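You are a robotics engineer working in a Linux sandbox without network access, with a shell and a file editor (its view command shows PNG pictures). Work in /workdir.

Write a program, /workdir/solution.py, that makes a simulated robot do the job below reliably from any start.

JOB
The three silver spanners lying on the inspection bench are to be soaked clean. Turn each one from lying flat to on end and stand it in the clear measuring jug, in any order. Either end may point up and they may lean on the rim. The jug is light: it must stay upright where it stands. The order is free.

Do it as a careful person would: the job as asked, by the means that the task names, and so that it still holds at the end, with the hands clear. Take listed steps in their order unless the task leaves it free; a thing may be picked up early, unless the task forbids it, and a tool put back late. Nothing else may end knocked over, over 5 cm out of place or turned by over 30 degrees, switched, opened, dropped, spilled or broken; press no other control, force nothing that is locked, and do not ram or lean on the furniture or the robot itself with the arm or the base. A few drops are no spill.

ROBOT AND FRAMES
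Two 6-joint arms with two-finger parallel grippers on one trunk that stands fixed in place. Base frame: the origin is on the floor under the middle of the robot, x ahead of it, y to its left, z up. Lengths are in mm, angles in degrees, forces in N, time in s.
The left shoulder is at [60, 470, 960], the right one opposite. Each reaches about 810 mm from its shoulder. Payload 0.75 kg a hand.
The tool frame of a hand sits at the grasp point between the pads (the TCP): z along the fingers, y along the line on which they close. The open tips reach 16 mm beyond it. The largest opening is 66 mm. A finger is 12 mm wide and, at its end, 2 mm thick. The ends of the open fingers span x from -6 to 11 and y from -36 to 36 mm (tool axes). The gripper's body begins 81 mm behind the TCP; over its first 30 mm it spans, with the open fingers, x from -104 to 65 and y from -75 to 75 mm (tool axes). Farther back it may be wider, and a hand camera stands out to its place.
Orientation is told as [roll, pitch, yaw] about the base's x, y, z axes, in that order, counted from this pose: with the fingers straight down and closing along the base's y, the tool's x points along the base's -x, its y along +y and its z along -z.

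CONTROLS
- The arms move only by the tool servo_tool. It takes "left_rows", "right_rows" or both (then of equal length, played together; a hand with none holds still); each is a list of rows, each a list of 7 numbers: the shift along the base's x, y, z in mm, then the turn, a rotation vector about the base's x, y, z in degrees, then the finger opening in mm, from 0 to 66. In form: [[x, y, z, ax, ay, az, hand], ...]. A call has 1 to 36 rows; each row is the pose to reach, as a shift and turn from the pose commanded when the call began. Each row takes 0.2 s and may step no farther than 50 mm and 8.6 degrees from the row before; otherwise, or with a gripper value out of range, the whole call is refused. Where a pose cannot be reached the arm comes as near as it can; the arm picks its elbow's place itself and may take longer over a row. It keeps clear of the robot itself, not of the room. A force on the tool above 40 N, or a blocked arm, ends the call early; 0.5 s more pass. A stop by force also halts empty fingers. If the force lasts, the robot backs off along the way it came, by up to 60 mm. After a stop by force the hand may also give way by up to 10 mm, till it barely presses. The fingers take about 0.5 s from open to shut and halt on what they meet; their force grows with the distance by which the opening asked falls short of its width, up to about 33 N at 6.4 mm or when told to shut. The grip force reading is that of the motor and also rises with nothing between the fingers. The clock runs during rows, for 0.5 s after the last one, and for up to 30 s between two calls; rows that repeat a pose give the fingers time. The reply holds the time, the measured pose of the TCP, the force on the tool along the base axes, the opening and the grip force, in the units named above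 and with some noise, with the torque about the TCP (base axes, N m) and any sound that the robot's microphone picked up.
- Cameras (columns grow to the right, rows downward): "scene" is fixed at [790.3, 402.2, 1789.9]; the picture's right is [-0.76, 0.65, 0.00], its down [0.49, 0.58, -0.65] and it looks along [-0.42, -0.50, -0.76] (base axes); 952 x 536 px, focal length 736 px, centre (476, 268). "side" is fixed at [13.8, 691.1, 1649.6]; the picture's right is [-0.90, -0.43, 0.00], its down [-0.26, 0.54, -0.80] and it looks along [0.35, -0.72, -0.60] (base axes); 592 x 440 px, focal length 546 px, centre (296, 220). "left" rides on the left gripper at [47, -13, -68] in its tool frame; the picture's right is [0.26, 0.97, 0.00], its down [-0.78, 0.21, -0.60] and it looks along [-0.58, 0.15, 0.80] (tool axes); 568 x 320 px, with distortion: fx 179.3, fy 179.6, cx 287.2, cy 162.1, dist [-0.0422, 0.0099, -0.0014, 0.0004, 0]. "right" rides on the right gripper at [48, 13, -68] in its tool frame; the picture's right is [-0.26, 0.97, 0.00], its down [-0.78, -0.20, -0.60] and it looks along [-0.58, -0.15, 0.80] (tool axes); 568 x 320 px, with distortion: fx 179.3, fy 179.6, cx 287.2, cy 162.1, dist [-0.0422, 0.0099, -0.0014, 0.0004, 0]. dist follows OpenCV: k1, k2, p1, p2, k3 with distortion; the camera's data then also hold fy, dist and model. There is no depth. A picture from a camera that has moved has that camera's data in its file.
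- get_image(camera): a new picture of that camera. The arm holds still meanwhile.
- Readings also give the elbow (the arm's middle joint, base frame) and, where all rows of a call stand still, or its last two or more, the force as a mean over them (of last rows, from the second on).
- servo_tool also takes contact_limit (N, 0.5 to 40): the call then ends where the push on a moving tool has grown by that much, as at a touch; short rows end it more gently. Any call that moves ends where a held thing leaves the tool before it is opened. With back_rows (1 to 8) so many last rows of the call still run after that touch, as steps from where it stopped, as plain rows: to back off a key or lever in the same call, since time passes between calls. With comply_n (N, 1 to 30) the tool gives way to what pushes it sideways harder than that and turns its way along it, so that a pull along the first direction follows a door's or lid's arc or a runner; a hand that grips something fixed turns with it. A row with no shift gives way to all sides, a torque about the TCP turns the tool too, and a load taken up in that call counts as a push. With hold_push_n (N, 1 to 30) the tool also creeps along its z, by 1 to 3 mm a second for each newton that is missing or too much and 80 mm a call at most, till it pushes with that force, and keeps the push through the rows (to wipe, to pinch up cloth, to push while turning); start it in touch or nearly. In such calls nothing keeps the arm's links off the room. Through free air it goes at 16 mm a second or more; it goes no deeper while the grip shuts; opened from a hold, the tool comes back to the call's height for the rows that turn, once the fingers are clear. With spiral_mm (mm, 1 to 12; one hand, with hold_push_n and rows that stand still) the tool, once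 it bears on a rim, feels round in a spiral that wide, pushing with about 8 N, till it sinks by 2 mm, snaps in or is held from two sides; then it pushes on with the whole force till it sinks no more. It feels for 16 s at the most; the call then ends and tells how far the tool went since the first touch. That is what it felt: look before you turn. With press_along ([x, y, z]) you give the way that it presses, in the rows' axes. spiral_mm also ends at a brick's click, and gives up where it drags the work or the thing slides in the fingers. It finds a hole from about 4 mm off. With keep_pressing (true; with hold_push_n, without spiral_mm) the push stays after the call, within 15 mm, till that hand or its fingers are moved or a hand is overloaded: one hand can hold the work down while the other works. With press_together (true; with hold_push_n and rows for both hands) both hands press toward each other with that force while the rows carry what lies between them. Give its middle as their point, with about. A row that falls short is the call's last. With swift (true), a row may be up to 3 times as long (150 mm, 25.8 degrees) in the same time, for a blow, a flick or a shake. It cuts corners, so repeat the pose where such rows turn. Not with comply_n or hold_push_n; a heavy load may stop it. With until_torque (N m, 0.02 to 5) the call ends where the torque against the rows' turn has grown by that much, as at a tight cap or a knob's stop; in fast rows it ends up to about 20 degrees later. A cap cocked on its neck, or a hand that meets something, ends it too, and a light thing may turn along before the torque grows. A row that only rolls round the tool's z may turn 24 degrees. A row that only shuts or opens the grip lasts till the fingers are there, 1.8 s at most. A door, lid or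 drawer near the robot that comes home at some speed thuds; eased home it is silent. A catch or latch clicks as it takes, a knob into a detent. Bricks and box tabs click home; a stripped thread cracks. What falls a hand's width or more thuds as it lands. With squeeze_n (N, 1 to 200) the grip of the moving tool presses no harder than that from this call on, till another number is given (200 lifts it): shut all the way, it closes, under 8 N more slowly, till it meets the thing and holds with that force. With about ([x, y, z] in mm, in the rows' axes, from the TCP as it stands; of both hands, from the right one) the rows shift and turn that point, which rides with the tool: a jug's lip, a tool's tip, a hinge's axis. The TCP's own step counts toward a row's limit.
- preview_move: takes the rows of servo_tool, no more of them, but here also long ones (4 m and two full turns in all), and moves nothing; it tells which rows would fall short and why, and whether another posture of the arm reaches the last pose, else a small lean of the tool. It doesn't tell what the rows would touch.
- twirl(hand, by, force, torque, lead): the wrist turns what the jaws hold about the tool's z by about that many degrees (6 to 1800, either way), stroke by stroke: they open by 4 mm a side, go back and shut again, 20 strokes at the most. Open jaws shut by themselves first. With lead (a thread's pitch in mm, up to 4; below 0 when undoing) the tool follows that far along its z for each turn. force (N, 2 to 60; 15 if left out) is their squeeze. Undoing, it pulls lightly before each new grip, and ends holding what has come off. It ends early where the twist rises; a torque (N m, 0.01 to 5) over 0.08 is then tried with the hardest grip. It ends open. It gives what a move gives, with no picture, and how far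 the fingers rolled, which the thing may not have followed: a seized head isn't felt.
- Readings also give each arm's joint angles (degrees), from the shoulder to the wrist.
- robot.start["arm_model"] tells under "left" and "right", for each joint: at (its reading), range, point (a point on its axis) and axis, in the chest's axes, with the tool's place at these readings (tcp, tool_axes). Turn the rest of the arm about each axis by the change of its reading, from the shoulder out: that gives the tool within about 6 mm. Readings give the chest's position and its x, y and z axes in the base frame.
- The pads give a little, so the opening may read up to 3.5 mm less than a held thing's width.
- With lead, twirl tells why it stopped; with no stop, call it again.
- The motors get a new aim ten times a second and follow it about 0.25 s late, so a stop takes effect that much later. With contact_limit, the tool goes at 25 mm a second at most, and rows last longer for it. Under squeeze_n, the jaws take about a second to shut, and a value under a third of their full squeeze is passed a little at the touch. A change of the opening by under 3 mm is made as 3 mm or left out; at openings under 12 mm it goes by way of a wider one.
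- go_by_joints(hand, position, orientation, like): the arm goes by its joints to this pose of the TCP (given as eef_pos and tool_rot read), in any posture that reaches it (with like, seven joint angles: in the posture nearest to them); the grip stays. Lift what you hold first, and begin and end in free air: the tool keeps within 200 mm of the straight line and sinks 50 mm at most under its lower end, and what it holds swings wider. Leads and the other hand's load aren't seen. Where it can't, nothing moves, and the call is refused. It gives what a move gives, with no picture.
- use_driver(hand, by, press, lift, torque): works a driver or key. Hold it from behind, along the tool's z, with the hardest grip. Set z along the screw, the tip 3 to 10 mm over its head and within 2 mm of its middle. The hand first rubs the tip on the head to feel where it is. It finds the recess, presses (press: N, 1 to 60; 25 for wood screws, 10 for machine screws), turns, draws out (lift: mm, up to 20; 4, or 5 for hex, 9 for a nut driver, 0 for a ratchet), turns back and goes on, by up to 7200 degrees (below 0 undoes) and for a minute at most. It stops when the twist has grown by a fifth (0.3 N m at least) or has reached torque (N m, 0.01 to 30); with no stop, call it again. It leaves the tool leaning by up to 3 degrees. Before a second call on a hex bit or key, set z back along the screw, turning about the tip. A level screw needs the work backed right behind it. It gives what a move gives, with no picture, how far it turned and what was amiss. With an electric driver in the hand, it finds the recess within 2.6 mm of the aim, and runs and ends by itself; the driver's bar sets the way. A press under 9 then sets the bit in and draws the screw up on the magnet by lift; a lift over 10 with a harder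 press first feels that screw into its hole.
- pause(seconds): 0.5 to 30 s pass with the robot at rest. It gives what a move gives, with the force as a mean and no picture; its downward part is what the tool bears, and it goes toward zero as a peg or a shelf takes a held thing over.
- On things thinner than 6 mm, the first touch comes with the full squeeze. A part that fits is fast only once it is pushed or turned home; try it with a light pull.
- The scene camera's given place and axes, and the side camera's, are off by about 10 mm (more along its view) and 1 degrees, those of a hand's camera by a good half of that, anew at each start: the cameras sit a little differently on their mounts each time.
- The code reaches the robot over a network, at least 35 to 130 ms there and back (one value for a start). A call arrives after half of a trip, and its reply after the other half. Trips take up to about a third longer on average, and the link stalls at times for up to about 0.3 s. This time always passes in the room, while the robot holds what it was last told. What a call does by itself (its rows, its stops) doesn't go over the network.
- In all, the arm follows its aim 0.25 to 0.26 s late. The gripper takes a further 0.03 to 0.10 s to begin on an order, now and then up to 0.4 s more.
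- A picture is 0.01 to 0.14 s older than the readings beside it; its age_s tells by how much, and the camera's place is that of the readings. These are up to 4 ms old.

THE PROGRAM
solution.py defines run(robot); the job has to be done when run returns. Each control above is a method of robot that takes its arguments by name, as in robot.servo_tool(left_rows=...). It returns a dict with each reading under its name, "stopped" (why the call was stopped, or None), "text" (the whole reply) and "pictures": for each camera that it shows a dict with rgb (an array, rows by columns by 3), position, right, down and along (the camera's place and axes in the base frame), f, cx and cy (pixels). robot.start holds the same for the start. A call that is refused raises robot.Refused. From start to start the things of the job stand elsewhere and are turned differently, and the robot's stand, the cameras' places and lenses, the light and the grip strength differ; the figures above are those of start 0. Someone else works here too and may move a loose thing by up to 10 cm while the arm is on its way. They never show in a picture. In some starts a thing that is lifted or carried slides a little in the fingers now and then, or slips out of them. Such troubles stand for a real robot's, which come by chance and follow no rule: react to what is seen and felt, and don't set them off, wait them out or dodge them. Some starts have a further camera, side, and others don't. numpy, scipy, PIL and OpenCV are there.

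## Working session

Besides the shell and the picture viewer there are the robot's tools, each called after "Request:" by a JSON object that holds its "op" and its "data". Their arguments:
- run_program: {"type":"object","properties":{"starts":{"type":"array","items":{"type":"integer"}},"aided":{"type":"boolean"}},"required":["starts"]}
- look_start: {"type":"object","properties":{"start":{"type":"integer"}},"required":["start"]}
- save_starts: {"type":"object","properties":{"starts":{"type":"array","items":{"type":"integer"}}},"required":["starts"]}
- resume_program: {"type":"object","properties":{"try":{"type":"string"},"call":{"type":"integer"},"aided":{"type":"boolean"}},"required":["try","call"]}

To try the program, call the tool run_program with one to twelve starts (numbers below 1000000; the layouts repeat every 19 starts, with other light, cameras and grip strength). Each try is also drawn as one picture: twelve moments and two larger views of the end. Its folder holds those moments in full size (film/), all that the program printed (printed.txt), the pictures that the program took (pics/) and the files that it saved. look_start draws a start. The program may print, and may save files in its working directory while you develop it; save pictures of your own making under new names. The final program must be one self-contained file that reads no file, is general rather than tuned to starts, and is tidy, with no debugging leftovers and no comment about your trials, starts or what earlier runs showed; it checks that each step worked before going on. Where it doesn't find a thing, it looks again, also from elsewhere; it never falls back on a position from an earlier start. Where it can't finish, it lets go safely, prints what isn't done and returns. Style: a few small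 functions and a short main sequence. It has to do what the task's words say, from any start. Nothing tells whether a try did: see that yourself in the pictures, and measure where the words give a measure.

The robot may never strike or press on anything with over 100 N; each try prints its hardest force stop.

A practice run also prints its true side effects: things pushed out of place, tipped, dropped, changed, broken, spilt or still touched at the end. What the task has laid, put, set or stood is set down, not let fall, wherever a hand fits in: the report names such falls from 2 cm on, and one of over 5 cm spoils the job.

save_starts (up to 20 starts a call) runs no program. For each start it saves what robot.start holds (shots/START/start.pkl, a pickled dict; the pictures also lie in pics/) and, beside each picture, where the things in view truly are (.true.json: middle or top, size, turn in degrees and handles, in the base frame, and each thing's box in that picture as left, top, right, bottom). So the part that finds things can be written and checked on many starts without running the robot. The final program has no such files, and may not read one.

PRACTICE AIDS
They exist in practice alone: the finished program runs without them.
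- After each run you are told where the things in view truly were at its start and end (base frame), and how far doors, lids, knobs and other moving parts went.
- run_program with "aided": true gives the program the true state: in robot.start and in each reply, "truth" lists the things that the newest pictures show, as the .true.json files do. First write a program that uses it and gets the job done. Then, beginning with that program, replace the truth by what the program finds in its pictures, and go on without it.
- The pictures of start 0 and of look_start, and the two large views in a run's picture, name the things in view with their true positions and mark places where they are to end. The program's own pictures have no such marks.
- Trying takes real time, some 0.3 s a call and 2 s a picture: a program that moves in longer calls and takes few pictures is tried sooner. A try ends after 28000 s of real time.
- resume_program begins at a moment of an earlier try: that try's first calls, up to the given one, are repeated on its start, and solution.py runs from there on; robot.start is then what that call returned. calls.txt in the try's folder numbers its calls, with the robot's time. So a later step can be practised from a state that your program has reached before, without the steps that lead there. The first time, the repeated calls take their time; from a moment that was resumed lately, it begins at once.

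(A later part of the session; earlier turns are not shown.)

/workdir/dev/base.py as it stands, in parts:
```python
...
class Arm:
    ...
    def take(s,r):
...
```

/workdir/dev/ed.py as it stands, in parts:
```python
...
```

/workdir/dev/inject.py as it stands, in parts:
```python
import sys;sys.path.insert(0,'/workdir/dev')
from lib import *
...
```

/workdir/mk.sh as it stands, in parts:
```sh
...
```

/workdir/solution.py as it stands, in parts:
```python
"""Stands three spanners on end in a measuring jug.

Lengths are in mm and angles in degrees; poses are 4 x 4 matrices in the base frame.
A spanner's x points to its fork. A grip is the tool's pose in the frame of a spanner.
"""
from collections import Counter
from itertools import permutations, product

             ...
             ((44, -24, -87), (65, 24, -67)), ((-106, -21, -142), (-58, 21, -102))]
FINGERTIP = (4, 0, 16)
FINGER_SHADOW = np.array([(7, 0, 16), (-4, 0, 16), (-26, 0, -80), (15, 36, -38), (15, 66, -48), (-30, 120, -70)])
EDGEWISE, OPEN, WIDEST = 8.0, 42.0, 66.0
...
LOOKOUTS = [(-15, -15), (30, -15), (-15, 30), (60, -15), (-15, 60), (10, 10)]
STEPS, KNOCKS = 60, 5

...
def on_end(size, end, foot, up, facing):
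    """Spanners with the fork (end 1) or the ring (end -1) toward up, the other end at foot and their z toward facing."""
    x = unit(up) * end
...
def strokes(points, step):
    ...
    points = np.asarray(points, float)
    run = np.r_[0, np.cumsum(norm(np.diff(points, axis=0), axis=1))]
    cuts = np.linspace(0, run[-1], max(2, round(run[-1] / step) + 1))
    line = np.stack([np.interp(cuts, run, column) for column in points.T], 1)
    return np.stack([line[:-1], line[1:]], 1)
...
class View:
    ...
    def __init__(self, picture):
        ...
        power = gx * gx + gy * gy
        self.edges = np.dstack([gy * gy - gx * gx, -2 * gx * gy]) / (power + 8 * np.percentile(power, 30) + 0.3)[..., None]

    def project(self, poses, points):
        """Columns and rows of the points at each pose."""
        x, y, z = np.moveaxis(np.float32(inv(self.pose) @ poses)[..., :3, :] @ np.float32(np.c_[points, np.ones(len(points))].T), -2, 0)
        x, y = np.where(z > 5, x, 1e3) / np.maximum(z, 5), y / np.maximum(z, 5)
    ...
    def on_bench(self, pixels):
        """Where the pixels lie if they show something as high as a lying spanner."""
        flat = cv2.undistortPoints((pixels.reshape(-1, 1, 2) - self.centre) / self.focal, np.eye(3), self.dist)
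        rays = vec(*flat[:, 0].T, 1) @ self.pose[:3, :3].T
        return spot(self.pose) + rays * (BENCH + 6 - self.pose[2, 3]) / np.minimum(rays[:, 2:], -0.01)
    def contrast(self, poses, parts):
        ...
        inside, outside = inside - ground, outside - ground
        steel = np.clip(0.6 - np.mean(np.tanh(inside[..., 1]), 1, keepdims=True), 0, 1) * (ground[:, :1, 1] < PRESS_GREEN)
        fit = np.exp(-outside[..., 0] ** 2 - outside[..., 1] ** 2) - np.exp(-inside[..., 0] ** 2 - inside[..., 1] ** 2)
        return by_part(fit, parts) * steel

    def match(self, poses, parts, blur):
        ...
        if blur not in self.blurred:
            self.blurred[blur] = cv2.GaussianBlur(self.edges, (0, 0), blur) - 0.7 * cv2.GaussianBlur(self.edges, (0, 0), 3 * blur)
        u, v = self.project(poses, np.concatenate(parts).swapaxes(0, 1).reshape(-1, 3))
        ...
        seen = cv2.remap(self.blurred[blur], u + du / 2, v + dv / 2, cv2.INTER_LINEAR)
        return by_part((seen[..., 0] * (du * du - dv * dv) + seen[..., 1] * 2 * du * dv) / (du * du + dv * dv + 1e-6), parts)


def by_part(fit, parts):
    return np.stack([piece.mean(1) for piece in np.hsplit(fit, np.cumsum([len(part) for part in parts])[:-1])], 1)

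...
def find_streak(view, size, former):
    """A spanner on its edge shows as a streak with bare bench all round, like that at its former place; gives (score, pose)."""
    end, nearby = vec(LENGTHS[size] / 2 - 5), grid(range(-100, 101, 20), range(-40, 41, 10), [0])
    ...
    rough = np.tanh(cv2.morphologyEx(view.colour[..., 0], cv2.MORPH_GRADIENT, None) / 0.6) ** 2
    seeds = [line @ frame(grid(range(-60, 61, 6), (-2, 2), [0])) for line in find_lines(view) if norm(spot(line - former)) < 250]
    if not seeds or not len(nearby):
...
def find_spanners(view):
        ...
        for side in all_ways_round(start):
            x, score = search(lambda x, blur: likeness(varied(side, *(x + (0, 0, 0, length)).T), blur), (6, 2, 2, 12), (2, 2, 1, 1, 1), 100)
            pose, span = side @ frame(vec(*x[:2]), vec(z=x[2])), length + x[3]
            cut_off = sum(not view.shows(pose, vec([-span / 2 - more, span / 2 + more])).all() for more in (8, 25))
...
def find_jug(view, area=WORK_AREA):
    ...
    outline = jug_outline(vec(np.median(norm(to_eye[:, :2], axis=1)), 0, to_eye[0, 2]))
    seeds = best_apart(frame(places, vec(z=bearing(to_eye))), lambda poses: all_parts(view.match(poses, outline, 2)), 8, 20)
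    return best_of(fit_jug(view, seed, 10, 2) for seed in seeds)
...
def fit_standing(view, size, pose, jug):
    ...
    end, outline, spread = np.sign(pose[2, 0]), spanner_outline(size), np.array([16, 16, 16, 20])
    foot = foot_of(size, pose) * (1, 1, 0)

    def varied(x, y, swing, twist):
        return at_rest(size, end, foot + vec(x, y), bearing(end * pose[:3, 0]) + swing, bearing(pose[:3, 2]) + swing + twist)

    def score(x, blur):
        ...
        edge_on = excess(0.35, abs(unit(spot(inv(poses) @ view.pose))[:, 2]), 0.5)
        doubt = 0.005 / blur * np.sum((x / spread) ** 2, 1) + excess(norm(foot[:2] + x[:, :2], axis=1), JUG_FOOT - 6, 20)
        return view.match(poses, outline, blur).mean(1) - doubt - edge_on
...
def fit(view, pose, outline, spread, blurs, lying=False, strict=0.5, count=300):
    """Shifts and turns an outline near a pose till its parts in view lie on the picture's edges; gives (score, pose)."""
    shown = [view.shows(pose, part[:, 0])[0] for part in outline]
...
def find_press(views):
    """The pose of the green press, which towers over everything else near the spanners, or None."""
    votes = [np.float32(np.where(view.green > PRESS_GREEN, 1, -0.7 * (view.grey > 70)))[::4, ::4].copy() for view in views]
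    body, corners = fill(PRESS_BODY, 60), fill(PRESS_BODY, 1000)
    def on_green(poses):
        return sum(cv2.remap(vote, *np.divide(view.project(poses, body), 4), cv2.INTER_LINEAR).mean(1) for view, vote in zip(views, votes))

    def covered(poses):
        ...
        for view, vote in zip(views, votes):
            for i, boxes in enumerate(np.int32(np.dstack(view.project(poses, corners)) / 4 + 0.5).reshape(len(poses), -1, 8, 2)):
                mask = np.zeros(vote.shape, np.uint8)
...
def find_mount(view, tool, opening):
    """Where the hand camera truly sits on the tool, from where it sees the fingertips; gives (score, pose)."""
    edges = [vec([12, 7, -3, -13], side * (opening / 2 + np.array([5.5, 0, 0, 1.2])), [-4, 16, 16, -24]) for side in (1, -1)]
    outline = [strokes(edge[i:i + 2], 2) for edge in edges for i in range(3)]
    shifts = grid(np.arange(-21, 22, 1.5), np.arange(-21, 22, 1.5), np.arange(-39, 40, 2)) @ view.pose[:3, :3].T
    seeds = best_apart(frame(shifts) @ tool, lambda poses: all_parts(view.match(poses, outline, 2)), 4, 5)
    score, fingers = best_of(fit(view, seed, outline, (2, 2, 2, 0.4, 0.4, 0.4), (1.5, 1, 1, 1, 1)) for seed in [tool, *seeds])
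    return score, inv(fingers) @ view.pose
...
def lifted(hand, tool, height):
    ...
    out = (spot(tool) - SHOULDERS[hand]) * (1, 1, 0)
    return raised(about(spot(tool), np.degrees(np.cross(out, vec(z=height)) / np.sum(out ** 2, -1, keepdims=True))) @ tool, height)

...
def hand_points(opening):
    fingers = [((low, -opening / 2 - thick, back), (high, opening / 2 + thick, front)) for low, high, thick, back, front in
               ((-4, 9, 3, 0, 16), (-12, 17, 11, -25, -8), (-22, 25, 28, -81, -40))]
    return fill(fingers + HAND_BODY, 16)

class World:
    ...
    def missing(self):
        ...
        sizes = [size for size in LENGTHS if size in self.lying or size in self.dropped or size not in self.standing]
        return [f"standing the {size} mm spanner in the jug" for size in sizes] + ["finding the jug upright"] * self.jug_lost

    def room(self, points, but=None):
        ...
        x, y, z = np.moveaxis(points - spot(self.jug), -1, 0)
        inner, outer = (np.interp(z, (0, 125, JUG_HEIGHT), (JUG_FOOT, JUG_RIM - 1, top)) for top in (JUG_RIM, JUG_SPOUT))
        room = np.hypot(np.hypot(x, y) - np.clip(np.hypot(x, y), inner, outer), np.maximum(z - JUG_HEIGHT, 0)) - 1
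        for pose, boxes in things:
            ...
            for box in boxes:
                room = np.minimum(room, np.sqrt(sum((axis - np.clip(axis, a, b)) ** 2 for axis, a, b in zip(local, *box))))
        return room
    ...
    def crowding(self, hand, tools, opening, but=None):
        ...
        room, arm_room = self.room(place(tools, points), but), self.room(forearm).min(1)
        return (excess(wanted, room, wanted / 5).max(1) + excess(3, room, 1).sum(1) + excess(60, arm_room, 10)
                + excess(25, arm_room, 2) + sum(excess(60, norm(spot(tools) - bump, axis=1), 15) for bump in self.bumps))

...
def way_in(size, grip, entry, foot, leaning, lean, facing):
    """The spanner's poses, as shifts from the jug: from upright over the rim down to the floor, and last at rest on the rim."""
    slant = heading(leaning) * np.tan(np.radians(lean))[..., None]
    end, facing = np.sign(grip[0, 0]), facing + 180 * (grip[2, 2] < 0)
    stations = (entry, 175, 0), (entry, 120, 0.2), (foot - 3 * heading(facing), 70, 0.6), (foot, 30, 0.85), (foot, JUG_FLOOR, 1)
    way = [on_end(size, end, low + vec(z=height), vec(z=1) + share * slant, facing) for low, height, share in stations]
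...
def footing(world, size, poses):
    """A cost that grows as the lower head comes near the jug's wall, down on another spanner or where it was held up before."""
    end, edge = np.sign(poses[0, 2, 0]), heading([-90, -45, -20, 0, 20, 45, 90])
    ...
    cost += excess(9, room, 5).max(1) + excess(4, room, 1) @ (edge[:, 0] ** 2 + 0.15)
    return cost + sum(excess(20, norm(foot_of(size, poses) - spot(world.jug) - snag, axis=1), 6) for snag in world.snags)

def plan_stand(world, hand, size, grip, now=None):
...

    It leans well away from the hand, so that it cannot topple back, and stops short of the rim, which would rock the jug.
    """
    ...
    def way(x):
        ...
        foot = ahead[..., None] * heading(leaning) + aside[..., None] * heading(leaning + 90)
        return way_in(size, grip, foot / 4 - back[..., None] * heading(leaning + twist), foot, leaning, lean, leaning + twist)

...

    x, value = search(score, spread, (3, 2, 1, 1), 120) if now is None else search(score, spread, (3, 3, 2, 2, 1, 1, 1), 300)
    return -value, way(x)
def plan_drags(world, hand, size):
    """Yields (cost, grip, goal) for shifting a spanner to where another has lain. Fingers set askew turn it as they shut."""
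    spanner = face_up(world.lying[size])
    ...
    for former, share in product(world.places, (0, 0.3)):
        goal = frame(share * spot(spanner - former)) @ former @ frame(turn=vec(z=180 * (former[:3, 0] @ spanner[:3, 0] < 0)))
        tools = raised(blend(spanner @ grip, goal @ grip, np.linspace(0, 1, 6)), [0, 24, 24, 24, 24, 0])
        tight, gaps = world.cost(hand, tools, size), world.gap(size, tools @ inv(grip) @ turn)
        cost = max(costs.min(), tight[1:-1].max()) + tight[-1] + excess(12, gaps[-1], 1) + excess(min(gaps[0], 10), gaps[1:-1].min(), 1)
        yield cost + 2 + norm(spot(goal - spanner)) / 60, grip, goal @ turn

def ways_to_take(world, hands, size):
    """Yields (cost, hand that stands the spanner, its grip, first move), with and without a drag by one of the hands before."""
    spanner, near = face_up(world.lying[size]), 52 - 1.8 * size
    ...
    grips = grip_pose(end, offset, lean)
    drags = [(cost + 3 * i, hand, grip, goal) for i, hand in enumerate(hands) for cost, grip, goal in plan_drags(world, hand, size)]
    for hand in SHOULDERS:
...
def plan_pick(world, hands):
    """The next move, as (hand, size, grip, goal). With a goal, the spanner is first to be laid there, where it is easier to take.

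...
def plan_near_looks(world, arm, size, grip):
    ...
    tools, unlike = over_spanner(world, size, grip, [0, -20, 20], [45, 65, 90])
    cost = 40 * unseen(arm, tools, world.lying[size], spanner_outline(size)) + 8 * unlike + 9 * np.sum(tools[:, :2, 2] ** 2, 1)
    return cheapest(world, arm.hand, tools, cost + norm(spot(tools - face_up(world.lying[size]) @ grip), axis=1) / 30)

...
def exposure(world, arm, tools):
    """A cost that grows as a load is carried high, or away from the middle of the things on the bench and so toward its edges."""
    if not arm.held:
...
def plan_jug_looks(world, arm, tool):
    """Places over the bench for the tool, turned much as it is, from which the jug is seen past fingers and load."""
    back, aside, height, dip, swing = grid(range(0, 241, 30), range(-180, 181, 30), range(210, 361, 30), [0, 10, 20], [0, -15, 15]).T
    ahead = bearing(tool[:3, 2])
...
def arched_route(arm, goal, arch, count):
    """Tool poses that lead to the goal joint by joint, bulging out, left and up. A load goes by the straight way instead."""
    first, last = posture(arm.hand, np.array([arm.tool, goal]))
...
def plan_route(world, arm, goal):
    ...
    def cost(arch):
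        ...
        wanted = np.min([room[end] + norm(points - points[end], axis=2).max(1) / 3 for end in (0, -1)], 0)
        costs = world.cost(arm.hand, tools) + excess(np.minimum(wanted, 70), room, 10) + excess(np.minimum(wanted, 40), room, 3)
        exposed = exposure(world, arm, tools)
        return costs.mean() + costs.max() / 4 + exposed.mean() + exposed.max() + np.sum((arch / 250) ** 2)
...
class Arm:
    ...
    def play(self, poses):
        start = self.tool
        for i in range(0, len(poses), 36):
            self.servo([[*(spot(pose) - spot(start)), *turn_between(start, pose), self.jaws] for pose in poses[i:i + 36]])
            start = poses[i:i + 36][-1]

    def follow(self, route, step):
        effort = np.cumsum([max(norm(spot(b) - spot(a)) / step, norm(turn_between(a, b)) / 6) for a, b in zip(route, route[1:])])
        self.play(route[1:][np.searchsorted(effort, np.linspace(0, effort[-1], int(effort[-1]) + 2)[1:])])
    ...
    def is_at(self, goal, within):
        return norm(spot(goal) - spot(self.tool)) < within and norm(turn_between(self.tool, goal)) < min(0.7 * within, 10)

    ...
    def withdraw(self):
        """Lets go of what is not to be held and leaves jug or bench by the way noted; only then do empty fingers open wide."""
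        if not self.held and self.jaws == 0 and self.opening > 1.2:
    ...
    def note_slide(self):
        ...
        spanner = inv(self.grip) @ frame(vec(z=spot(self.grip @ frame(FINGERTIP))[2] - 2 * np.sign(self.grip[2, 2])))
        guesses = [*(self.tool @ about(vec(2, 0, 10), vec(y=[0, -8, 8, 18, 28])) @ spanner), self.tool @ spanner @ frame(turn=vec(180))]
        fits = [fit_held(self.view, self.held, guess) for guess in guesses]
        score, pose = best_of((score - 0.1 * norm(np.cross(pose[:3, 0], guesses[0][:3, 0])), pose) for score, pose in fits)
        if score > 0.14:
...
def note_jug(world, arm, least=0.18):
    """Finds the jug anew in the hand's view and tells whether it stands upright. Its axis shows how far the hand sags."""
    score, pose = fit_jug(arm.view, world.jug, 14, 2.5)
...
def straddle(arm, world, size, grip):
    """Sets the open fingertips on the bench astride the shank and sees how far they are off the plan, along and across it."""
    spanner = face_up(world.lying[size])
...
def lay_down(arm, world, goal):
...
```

```bash
cd /workdir && cat > /tmp/e.py <<'E'
import sys;sys.path.insert(0,'/workdir/dev')
from ed import *
sub('a',
'''"""Stands three spanners on end in a measuring jug.

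''','''"""Stands three spanners on end in a measuring jug.

Things are found by matching their outlines in the pictures. Each spanner is pinched by its shank, turned on end,
lowered till the jug's floor bears it, and let go. next_step picks each step from what has been seen and felt so far.

''',
'"""Spanners with the fork (end 1) or the ring (end -1) toward up, the other end at foot and their z toward facing."""',
'"""Spanners that rise from foot along up, fork on top (end 1) or ring on top (end -1), their z toward facing."""')
sub('b',
'''    run = np.r_[0, np.cumsum(norm(np.diff(points, axis=0), axis=1))]
    cuts = np.linspace(0, run[-1], max(2, round(run[-1] / step) + 1))
    line = np.stack([np.interp(cuts, run, column) for column in points.T], 1)''',
'''    along = np.r_[0, np.cumsum(norm(np.diff(points, axis=0), axis=1))]
    cuts = np.linspace(0, along[-1], max(2, round(along[-1] / step) + 1))
    line = np.stack([np.interp(cuts, along, column) for column in points.T], 1)''',
'''        self.edges = np.dstack([gy * gy - gx * gx, -2 * gx * gy]) / (power + 8 * np.percentile(power, 30) + 0.3)[..., None]''',
'''        grain = 8 * np.percentile(power, 30)
        self.edges = np.dstack([gy * gy - gx * gx, -2 * gx * gy]) / (power + grain + 0.3)[..., None]''',
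'''        x, y, z = np.moveaxis(np.float32(inv(self.pose) @ poses)[..., :3, :] @ np.float32(np.c_[points, np.ones(len(points))].T), -2, 0)''',
'''        columns = np.float32(np.c_[points, np.ones(len(points))].T)
        x, y, z = np.moveaxis(np.float32(inv(self.pose) @ poses)[..., :3, :] @ columns, -2, 0)''',
'''        flat = cv2.undistortPoints(''','''        ideal = cv2.undistortPoints(''',
'''vec(*flat[:, 0].T, 1)''','''vec(*ideal[:, 0].T, 1)''',
'''        steel = np.clip(0.6 - np.mean(np.tanh(inside[..., 1]), 1, keepdims=True), 0, 1) * (ground[:, :1, 1] < PRESS_GREEN)
        fit = np.exp(-outside[..., 0] ** 2 - outside[..., 1] ** 2) - np.exp(-inside[..., 0] ** 2 - inside[..., 1] ** 2)
        return by_part(fit, parts) * steel''',
'''        steel = np.clip(0.6 - np.mean(np.tanh(inside[..., 1]), 1, keepdims=True), 0, 1)
        bench_inside, bench_outside = (np.exp(-side[..., 0] ** 2 - side[..., 1] ** 2) for side in (inside, outside))
        return by_part(bench_outside - bench_inside, parts) * steel * (ground[:, :1, 1] < PRESS_GREEN)''',
'''            self.blurred[blur] = cv2.GaussianBlur(self.edges, (0, 0), blur) - 0.7 * cv2.GaussianBlur(self.edges, (0, 0), 3 * blur)''',
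'''            fine, coarse = (cv2.GaussianBlur(self.edges, (0, 0), width) for width in (blur, 3 * blur))
            self.blurred[blur] = fine - 0.7 * coarse''',
'''        return by_part((seen[..., 0] * (du * du - dv * dv) + seen[..., 1] * 2 * du * dv) / (du * du + dv * dv + 1e-6), parts)''',
'''        aligned = seen[..., 0] * (du * du - dv * dv) + seen[..., 1] * 2 * du * dv
        return by_part(aligned / (du * du + dv * dv + 1e-6), parts)''',
'''def by_part(fit, parts):
    return np.stack([piece.mean(1) for piece in np.hsplit(fit, ''','''def by_part(values, parts):
    return np.stack([piece.mean(1) for piece in np.hsplit(values, ''',
'''"""A spanner on its edge shows as a streak with bare bench all round, like that at its former place; gives (score, pose)."""''',
'''"""A spanner on its edge: a streak amid bare bench like that at its former place; gives (score, pose)."""''',
'''    seeds = [line @ frame(grid(range(-60, 61, 6), (-2, 2), [0])) for line in find_lines(view) if norm(spot(line - former)) < 250]''',
'''    shifts = frame(grid(range(-60, 61, 6), (-2, 2), [0]))
    seeds = [line @ shifts for line in find_lines(view) if norm(spot(line - former)) < 250]''',
'''            x, score = search(lambda x, blur: likeness(varied(side, *(x + (0, 0, 0, length)).T), blur), (6, 2, 2, 12), (2, 2, 1, 1, 1), 100)''',
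'''            x, score = search(lambda x, blur: likeness(varied(side, *(x + (0, 0, 0, length)).T), blur),
                              (6, 2, 2, 12), (2, 2, 1, 1, 1), 100)''',
'''    seeds = best_apart(frame(places, vec(z=bearing(to_eye))), lambda poses:''',
'''    guesses = frame(places, vec(z=bearing(to_eye)))
    seeds = best_apart(guesses, lambda poses:''',
'''    foot = foot_of(size, pose) * (1, 1, 0)
''','''    foot, leaning, facing = foot_of(size, pose) * (1, 1, 0), bearing(end * pose[:3, 0]), bearing(pose[:3, 2])
''',
'''bearing(end * pose[:3, 0]) + swing, bearing(pose[:3, 2]) + swing + twist)''','''leaning + swing, facing + swing + twist)''',
'''        doubt = 0.005 / blur * np.sum((x / spread) ** 2, 1) + excess(norm(foot[:2] + x[:, :2], axis=1), JUG_FOOT - 6, 20)''',
'''        in_wall = excess(norm(foot[:2] + x[:, :2], axis=1), JUG_FOOT - 6, 20)
        doubt = 0.005 / blur * np.sum((x / spread) ** 2, 1) + in_wall''',
'''"""Shifts and turns an outline near a pose till its parts in view lie on the picture's edges; gives (score, pose)."""''',
'''"""Moves an outline near a pose till its parts in view lie on the picture's edges; gives (score, pose)."""''',
'''    votes = [np.float32(np.where(view.green > PRESS_GREEN, 1, -0.7 * (view.grey > 70)))[::4, ::4].copy() for view in views]''',
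'''    votes = [np.float32(np.where(view.green > PRESS_GREEN, 1, -0.7 * (view.grey > 70))[::4, ::4]) for view in views]''',
'''cv2.INTER_LINEAR).mean(1) for view, vote in zip(views, votes))''','''cv2.INTER_LINEAR).mean(1)
                   for view, vote in zip(views, votes))''',
'''            for i, boxes in enumerate(np.int32(np.dstack(view.project(poses, corners)) / 4 + 0.5).reshape(len(poses), -1, 8, 2)):''',
'''            pixels = np.int32(np.dstack(view.project(poses, corners)) / 4 + 0.5)
            for i, boxes in enumerate(pixels.reshape(len(poses), -1, 8, 2)):''',
'''    edges = [vec([12, 7, -3, -13], side * (opening / 2 + np.array([5.5, 0, 0, 1.2])), [-4, 16, 16, -24]) for side in (1, -1)]
    outline = [strokes(edge[i:i + 2], 2) for edge in edges for i in range(3)]''',
'''    edges = [(FINGER_EDGE + vec(y=opening / 2)) * (1, side, 1) for side in (1, -1)]
    outline = [strokes(edge[i:i + 2], 2) for edge in edges for i in range(3)]''',
'''    score, fingers = best_of(fit(view, seed, outline, (2, 2, 2, 0.4, 0.4, 0.4), (1.5, 1, 1, 1, 1)) for seed in [tool, *seeds])''',
'''    fits = [fit(view, seed, outline, (2, 2, 2, 0.4, 0.4, 0.4), (1.5, 1, 1, 1, 1)) for seed in [tool, *seeds]]
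    score, fingers = best_of(fits)''')
sub('a','FINGER_SHADOW = ','FINGER_EDGE = np.array([(12, 5.5, -4), (7, 0, 16), (-3, 0, 16), (-13, 1.2, -24)])\nFINGER_SHADOW = ')
sub('c',
'''    return raised(about(spot(tool), np.degrees(np.cross(out, vec(z=height)) / np.sum(out ** 2, -1, keepdims=True))) @ tool, height)''',
'''    turn = np.degrees(np.cross(out, vec(z=height)) / np.sum(out ** 2, -1, keepdims=True))
    return raised(about(spot(tool), turn) @ tool, height)''',
'''    fingers = [((low, -opening / 2 - thick, back), (high, opening / 2 + thick, front)) for low, high, thick, back, front in
               ((-4, 9, 3, 0, 16), (-12, 17, 11, -25, -8), (-22, 25, 28, -81, -40))]
    return fill(fingers + HAND_BODY, 16)''',
'''    return fill([*(SHUT_FINGERS + vec(y=[-opening / 2, opening / 2])), *HAND_BODY], 16)''',
'''        return [f"standing the {size} mm spanner in the jug" for size in sizes] + ["finding the jug upright"] * self.jug_lost''',
'''        parts = [f"standing the {size} mm spanner in the jug" for size in sizes]
        return parts + ["finding the jug upright"] * self.jug_lost''',
'''        inner, outer = (np.interp(z, (0, 125, JUG_HEIGHT), (JUG_FOOT, JUG_RIM - 1, top)) for top in (JUG_RIM, JUG_SPOUT))
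        room = np.hypot(np.hypot(x, y) - np.clip(np.hypot(x, y), inner, outer), ''',
'''        wall = (np.interp(z, (0, 125, JUG_HEIGHT), (JUG_FOOT, JUG_RIM - 1, top)) for top in (JUG_RIM, JUG_SPOUT))
        room = np.hypot(np.hypot(x, y) - np.clip(np.hypot(x, y), *wall), ''',
'''                room = np.minimum(room, np.sqrt(sum((axis - np.clip(axis, a, b)) ** 2 for axis, a, b in zip(local, *box))))''',
'''                squares = ((axis - np.clip(axis, low, high)) ** 2 for axis, low, high in zip(local, *box))
                room = np.minimum(room, np.sqrt(sum(squares)))''',
'''        return (excess(wanted, room, wanted / 5).max(1) + excess(3, room, 1).sum(1) + excess(60, arm_room, 10)
                + excess(25, arm_room, 2) + sum(excess(60, norm(spot(tools) - bump, axis=1), 15) for bump in self.bumps))''',
'''        near_bumps = sum(excess(60, norm(spot(tools) - bump, axis=1), 15) for bump in self.bumps)
        return (excess(wanted, room, wanted / 5).max(1) + excess(3, room, 1).sum(1)
                + excess(60, arm_room, 10) + excess(25, arm_room, 2) + near_bumps)''',
'''"""The spanner's poses, as shifts from the jug: from upright over the rim down to the floor, and last at rest on the rim."""''',
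'''"""The spanner's poses as shifts from the jug: from upright over it down to its floor, and last at rest."""''',
'''    stations = (entry, 175, 0), (entry, 120, 0.2), (foot - 3 * heading(facing), 70, 0.6), (foot, 30, 0.85), (foot, JUG_FLOOR, 1)''',
'''    midway = foot - 3 * heading(facing)
    stations = (entry, 175, 0), (entry, 120, 0.2), (midway, 70, 0.6), (foot, 30, 0.85), (foot, JUG_FLOOR, 1)''',
'''"""A cost that grows as the lower head comes near the jug's wall, down on another spanner or where it was held up before."""''',
'''"""A cost that grows as the lower head nears the jug's wall, another spanner or a place where it was held up."""''',
'''    return cost + sum(excess(20, norm(foot_of(size, poses) - spot(world.jug) - snag, axis=1), 6) for snag in world.snags)''',
'''    feet = foot_of(size, poses) - spot(world.jug)
    return cost + sum(excess(20, norm(feet - snag, axis=1), 6) for snag in world.snags)''',
'''It leans well away from the hand, so that it cannot topple back, and stops short of the rim, which would rock the jug.''',
'''It leans away from the hand, so that it cannot topple back, and stops short of the rim, which would rock the jug.''',
'''        return way_in(size, grip, foot / 4 - back[..., None] * heading(leaning + twist), foot, leaning, lean, leaning + twist)''',
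'''        entry = foot / 4 - back[..., None] * heading(leaning + twist)
        return way_in(size, grip, entry, foot, leaning, lean, leaning + twist)''',
'''    x, value = search(score, spread, (3, 2, 1, 1), 120) if now is None else search(score, spread, (3, 3, 2, 2, 1, 1, 1), 300)''',
'''    rounds, count = ((3, 2, 1, 1), 120) if now is None else ((3, 3, 2, 2, 1, 1, 1), 300)
    x, value = search(score, spread, rounds, count)''',
'''"""Yields (cost, grip, goal) for shifting a spanner to where another has lain. Fingers set askew turn it as they shut."""''',
'''"""Yields (cost, grip, goal) for shifting a spanner to where another has lain. Fingers set askew will turn it."""''',
'''        goal = frame(share * spot(spanner - former)) @ former @ frame(turn=vec(z=180 * (former[:3, 0] @ spanner[:3, 0] < 0)))''',
'''        end_for_end = former[:3, 0] @ spanner[:3, 0] < 0
        goal = frame(share * spot(spanner - former)) @ former @ frame(turn=vec(z=180 * end_for_end))''',
'''        cost = max(costs.min(), tight[1:-1].max()) + tight[-1] + excess(12, gaps[-1], 1) + excess(min(gaps[0], 10), gaps[1:-1].min(), 1)''',
'''        cost = max(costs.min(), tight[1:-1].max()) + tight[-1]
        cost += excess(12, gaps[-1], 1) + excess(min(gaps[0], 10), gaps[1:-1].min(), 1)''',
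'''"""Yields (cost, hand that stands the spanner, its grip, first move), with and without a drag by one of the hands before."""''',
'''"""Yields (cost, hand that stands the spanner, its grip, first move), with and without a drag before."""''',
'''    drags = [(cost + 3 * i, hand, grip, goal) for i, hand in enumerate(hands) for cost, grip, goal in plan_drags(world, hand, size)]''',
'''    drags = [(cost + 3 * i, hand, *how) for i, hand in enumerate(hands) for cost, *how in plan_drags(world, hand, size)]''',
'''With a goal, the spanner is first to be laid there, where it is easier to take.''','''A goal is a place to lay it first, where it is easier to take.''',
'''    cost = 40 * unseen(arm, tools, world.lying[size], spanner_outline(size)) + 8 * unlike + 9 * np.sum(tools[:, :2, 2] ** 2, 1)
    return cheapest(world, arm.hand, tools, cost + norm(spot(tools - face_up(world.lying[size]) @ grip), axis=1) / 30)''',
'''    cost = 40 * unseen(arm, tools, world.lying[size], spanner_outline(size)) + 9 * np.sum(tools[:, :2, 2] ** 2, 1)
    cost += 8 * unlike + norm(spot(tools - face_up(world.lying[size]) @ grip), axis=1) / 30
    return cheapest(world, arm.hand, tools, cost)''',
'''"""A cost that grows as a load is carried high, or away from the middle of the things on the bench and so toward its edges."""''',
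'''"""A cost that grows as a load is carried high, or away from the things on the bench and so toward its edges."""''',
'''    back, aside, height, dip, swing = grid(range(0, 241, 30), range(-180, 181, 30), range(210, 361, 30), [0, 10, 20], [0, -15, 15]).T''',
'''    kinds = grid(range(0, 241, 30), range(-180, 181, 30), range(210, 361, 30), [0, 10, 20], [0, -15, 15])
    back, aside, height, dip, swing = kinds.T''',
'''"""Tool poses that lead to the goal joint by joint, bulging out, left and up. A load goes by the straight way instead."""''',
'''"""Tool poses that lead to the goal joint by joint, or straight with a load; the arch is out, left and up."""''',
'''        costs = world.cost(arm.hand, tools) + excess(np.minimum(wanted, 70), room, 10) + excess(np.minimum(wanted, 40), room, 3)
        exposed = exposure(world, arm, tools)''',
'''        costs, exposed = world.cost(arm.hand, tools), exposure(world, arm, tools)
        costs += excess(np.minimum(wanted, 70), room, 10) + excess(np.minimum(wanted, 40), room, 3)''')
sub('a','FINGERTIP = ','SHUT_FINGERS = [((-4, -3, 0), (9, 3, 16)), ((-12, -11, -25), (17, 11, -8)), ((-22, -28, -81), (25, 28, -40))]\nFINGERTIP = ')
sub('d',
'''        for i in range(0, len(poses), 36):
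            self.servo([[*(spot(pose) - spot(start)), *turn_between(start, pose), self.jaws] for pose in poses[i:i + 36]])
            start = poses[i:i + 36][-1]''',
'''        for part in (poses[i:i + 36] for i in range(0, len(poses), 36)):
            self.servo([[*spot(pose - start), *turn_between(start, pose), self.jaws] for pose in part])
            start = part[-1]''',
'''        effort = np.cumsum([max(norm(spot(b) - spot(a)) / step, norm(turn_between(a, b)) / 6) for a, b in zip(route, route[1:])])''',
'''        effort = np.cumsum([max(norm(spot(b - a)) / step, norm(turn_between(a, b)) / 6) for a, b in pairwise(route)])''',
'''norm(spot(goal) - spot(self.tool)) < within''','''norm(spot(goal - self.tool)) < within''',
'''"""Lets go of what is not to be held and leaves jug or bench by the way noted; only then do empty fingers open wide."""''',
'''"""Lets go of what is not to be held and leaves by the way noted; only then do empty fingers open wide."""''',
'''        guesses = [*(self.tool @ about(vec(2, 0, 10), vec(y=[0, -8, 8, 18, 28])) @ spanner), self.tool @ spanner @ frame(turn=vec(180))]
        fits = [fit_held(self.view, self.held, guess) for guess in guesses]
        score, pose = best_of((score - 0.1 * norm(np.cross(pose[:3, 0], guesses[0][:3, 0])), pose) for score, pose in fits)''',
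'''        guesses = self.tool @ about(vec(2, 0, 10), vec(y=[0, -8, 8, 18, 28])) @ spanner
        axis, turned_over = guesses[0, :3, 0], guesses[0] @ frame(turn=vec(180))
        fits = [fit_held(self.view, self.held, guess) for guess in (*guesses, turned_over)]
        score, pose = best_of((score - 0.1 * norm(np.cross(pose[:3, 0], axis)), pose) for score, pose in fits)''',
'''"""Finds the jug anew in the hand's view and tells whether it stands upright. Its axis shows how far the hand sags."""''',
'''"""Finds the jug in the hand's view and tells whether it stands upright. Its axis shows how far the hand sags."""''',
'''"""Sets the open fingertips on the bench astride the shank and sees how far they are off the plan, along and across it."""''',
'''"""Sets the open fingertips on the bench astride the shank; gives how far they are off, along and across it."""''',
'''"""Carries the spanner low to a place on the bench and lets go. One that is held on its edge is rolled over first."""''',
'''"""Carries the spanner low to a place on the bench and lets go. One held on its edge is rolled over first."""''')
sub('a','from itertools import permutations, product','from itertools import pairwise, permutations, product',
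'STEPS, KNOCKS = 60, 5','# The job is given up after so many steps, or so many stops against something.\nSTEPS, KNOCKS = 60, 5')
E
python3 /tmp/e.py && ./mk.sh final && grep -nE '^.{121,}' solution.py
cat > /tmp/eq.py <<'E'
import sys,pickle,numpy as np,importlib.util,copy
def load(p,n):
    s=importlib.util.spec_from_file_location(n,p);m=importlib.util.module_from_spec(s);s.loader.exec_module(m);return m
A,B=load('/tmp/sol_045.py','A'),load('/workdir/solution.py','B')
log=pickle.load(open('/workdir/runs/044_start371/log.pkl','rb'))
st=pickle.load(open('/workdir/shots/0/start.pkl','rb'))
def flat(x):
    if x is None or isinstance(x,str):return []
    if isinstance(x,(list,tuple)):return [v for y in x for v in flat(y)]
    return list(np.ravel(x).astype(float))
class R:
    start=st
    def servo_tool(s,**k):s.rows.append(list(k.values())[0]);return st|{'stopped':None}
def outs(M):
    o={};vs=[M.View(p) for p in st['pictures'].values()]
    o['sp']=M.find_spanners(M.View(st['pictures']['scene']));o['jug']=M.find_jug(M.View(st['pictures']['scene']));o['press']=M.find_press(vs)
    def mk(l):
        w=M.World();w.__dict__.update(copy.deepcopy(l['world']));r=R();r.rows=[];a=M.Arm(r,l['hand'],w);v=M.View(l['pic']);v.pose=l['pose']
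        a.tool,a.view,a.empty_view,a.opening,a.held,a.grip,a.mount=l['tool'],v,v,l['open'],l['held'],l['grip'],np.linalg.inv(l['tool'])@l['pose'];return w,a
    l=next(l for l in log if 'look_closely' in l['who'] and l['world']['standing']);w,a=mk(l)
    o['mount']=M.find_mount(a.view,a.tool,a.opening);o['pick']=p=M.plan_pick(w,['left','right']);o['drag']=list(M.plan_drags(w,a.hand,p[1]));o['ways']=[x[0] for x in M.ways_to_take(w,['left','right'],p[1])]
    o['near']=list(M.plan_near_looks(w,a,p[1],p[2]));o['lift']=M.lifted(a.hand,a.tool,70);o['hand']=M.hand_points(33)
    l=next(l for l in log if l['held'] and l['world']['standing']);w,a=mk(l)
    a.note_slide();o['slide']=a.grip;o['stand']=s=M.plan_stand(w,a.hand,a.held,a.grip,a.tool);o['jl']=j=list(M.plan_jug_looks(w,a,s[1][-2]@a.grip));o['route']=r=M.plan_route(w,a,j[0]);a.follow(r,4);o['rows']=a.robot.rows
    l=[l for l in log if 'check_jug' in l['who']][-1];w,a=mk(l);o['fs']=[M.fit_standing(a.view,n,P,w.jug) for n,P in w.standing.items()]
    return o
a,b=outs(A),outs(B)
for k in a:x,y=np.array(flat(a[k])),np.array(flat(b[k]));print(k,len(x),abs(x-y).max() if len(x)==len(y) else 'LEN',end='; ')
E
OMP_NUM_THREADS=1 python3 /tmp/eq.py
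```

```text
1318 solution.py
sp 54 0.0; jug 17 0.0; press 16 0.0; mount 17 0.0; pick 33 0.0; drag 198 0.0; ways 624 0.0; near 48 0.0; lift 16 0.0; hand 1989 0.0; slide 16 0.0; stand 97 0.0; jl 48 0.0; route 3216 0.0; rows 245 0.0; fs 51 0.0; 
```

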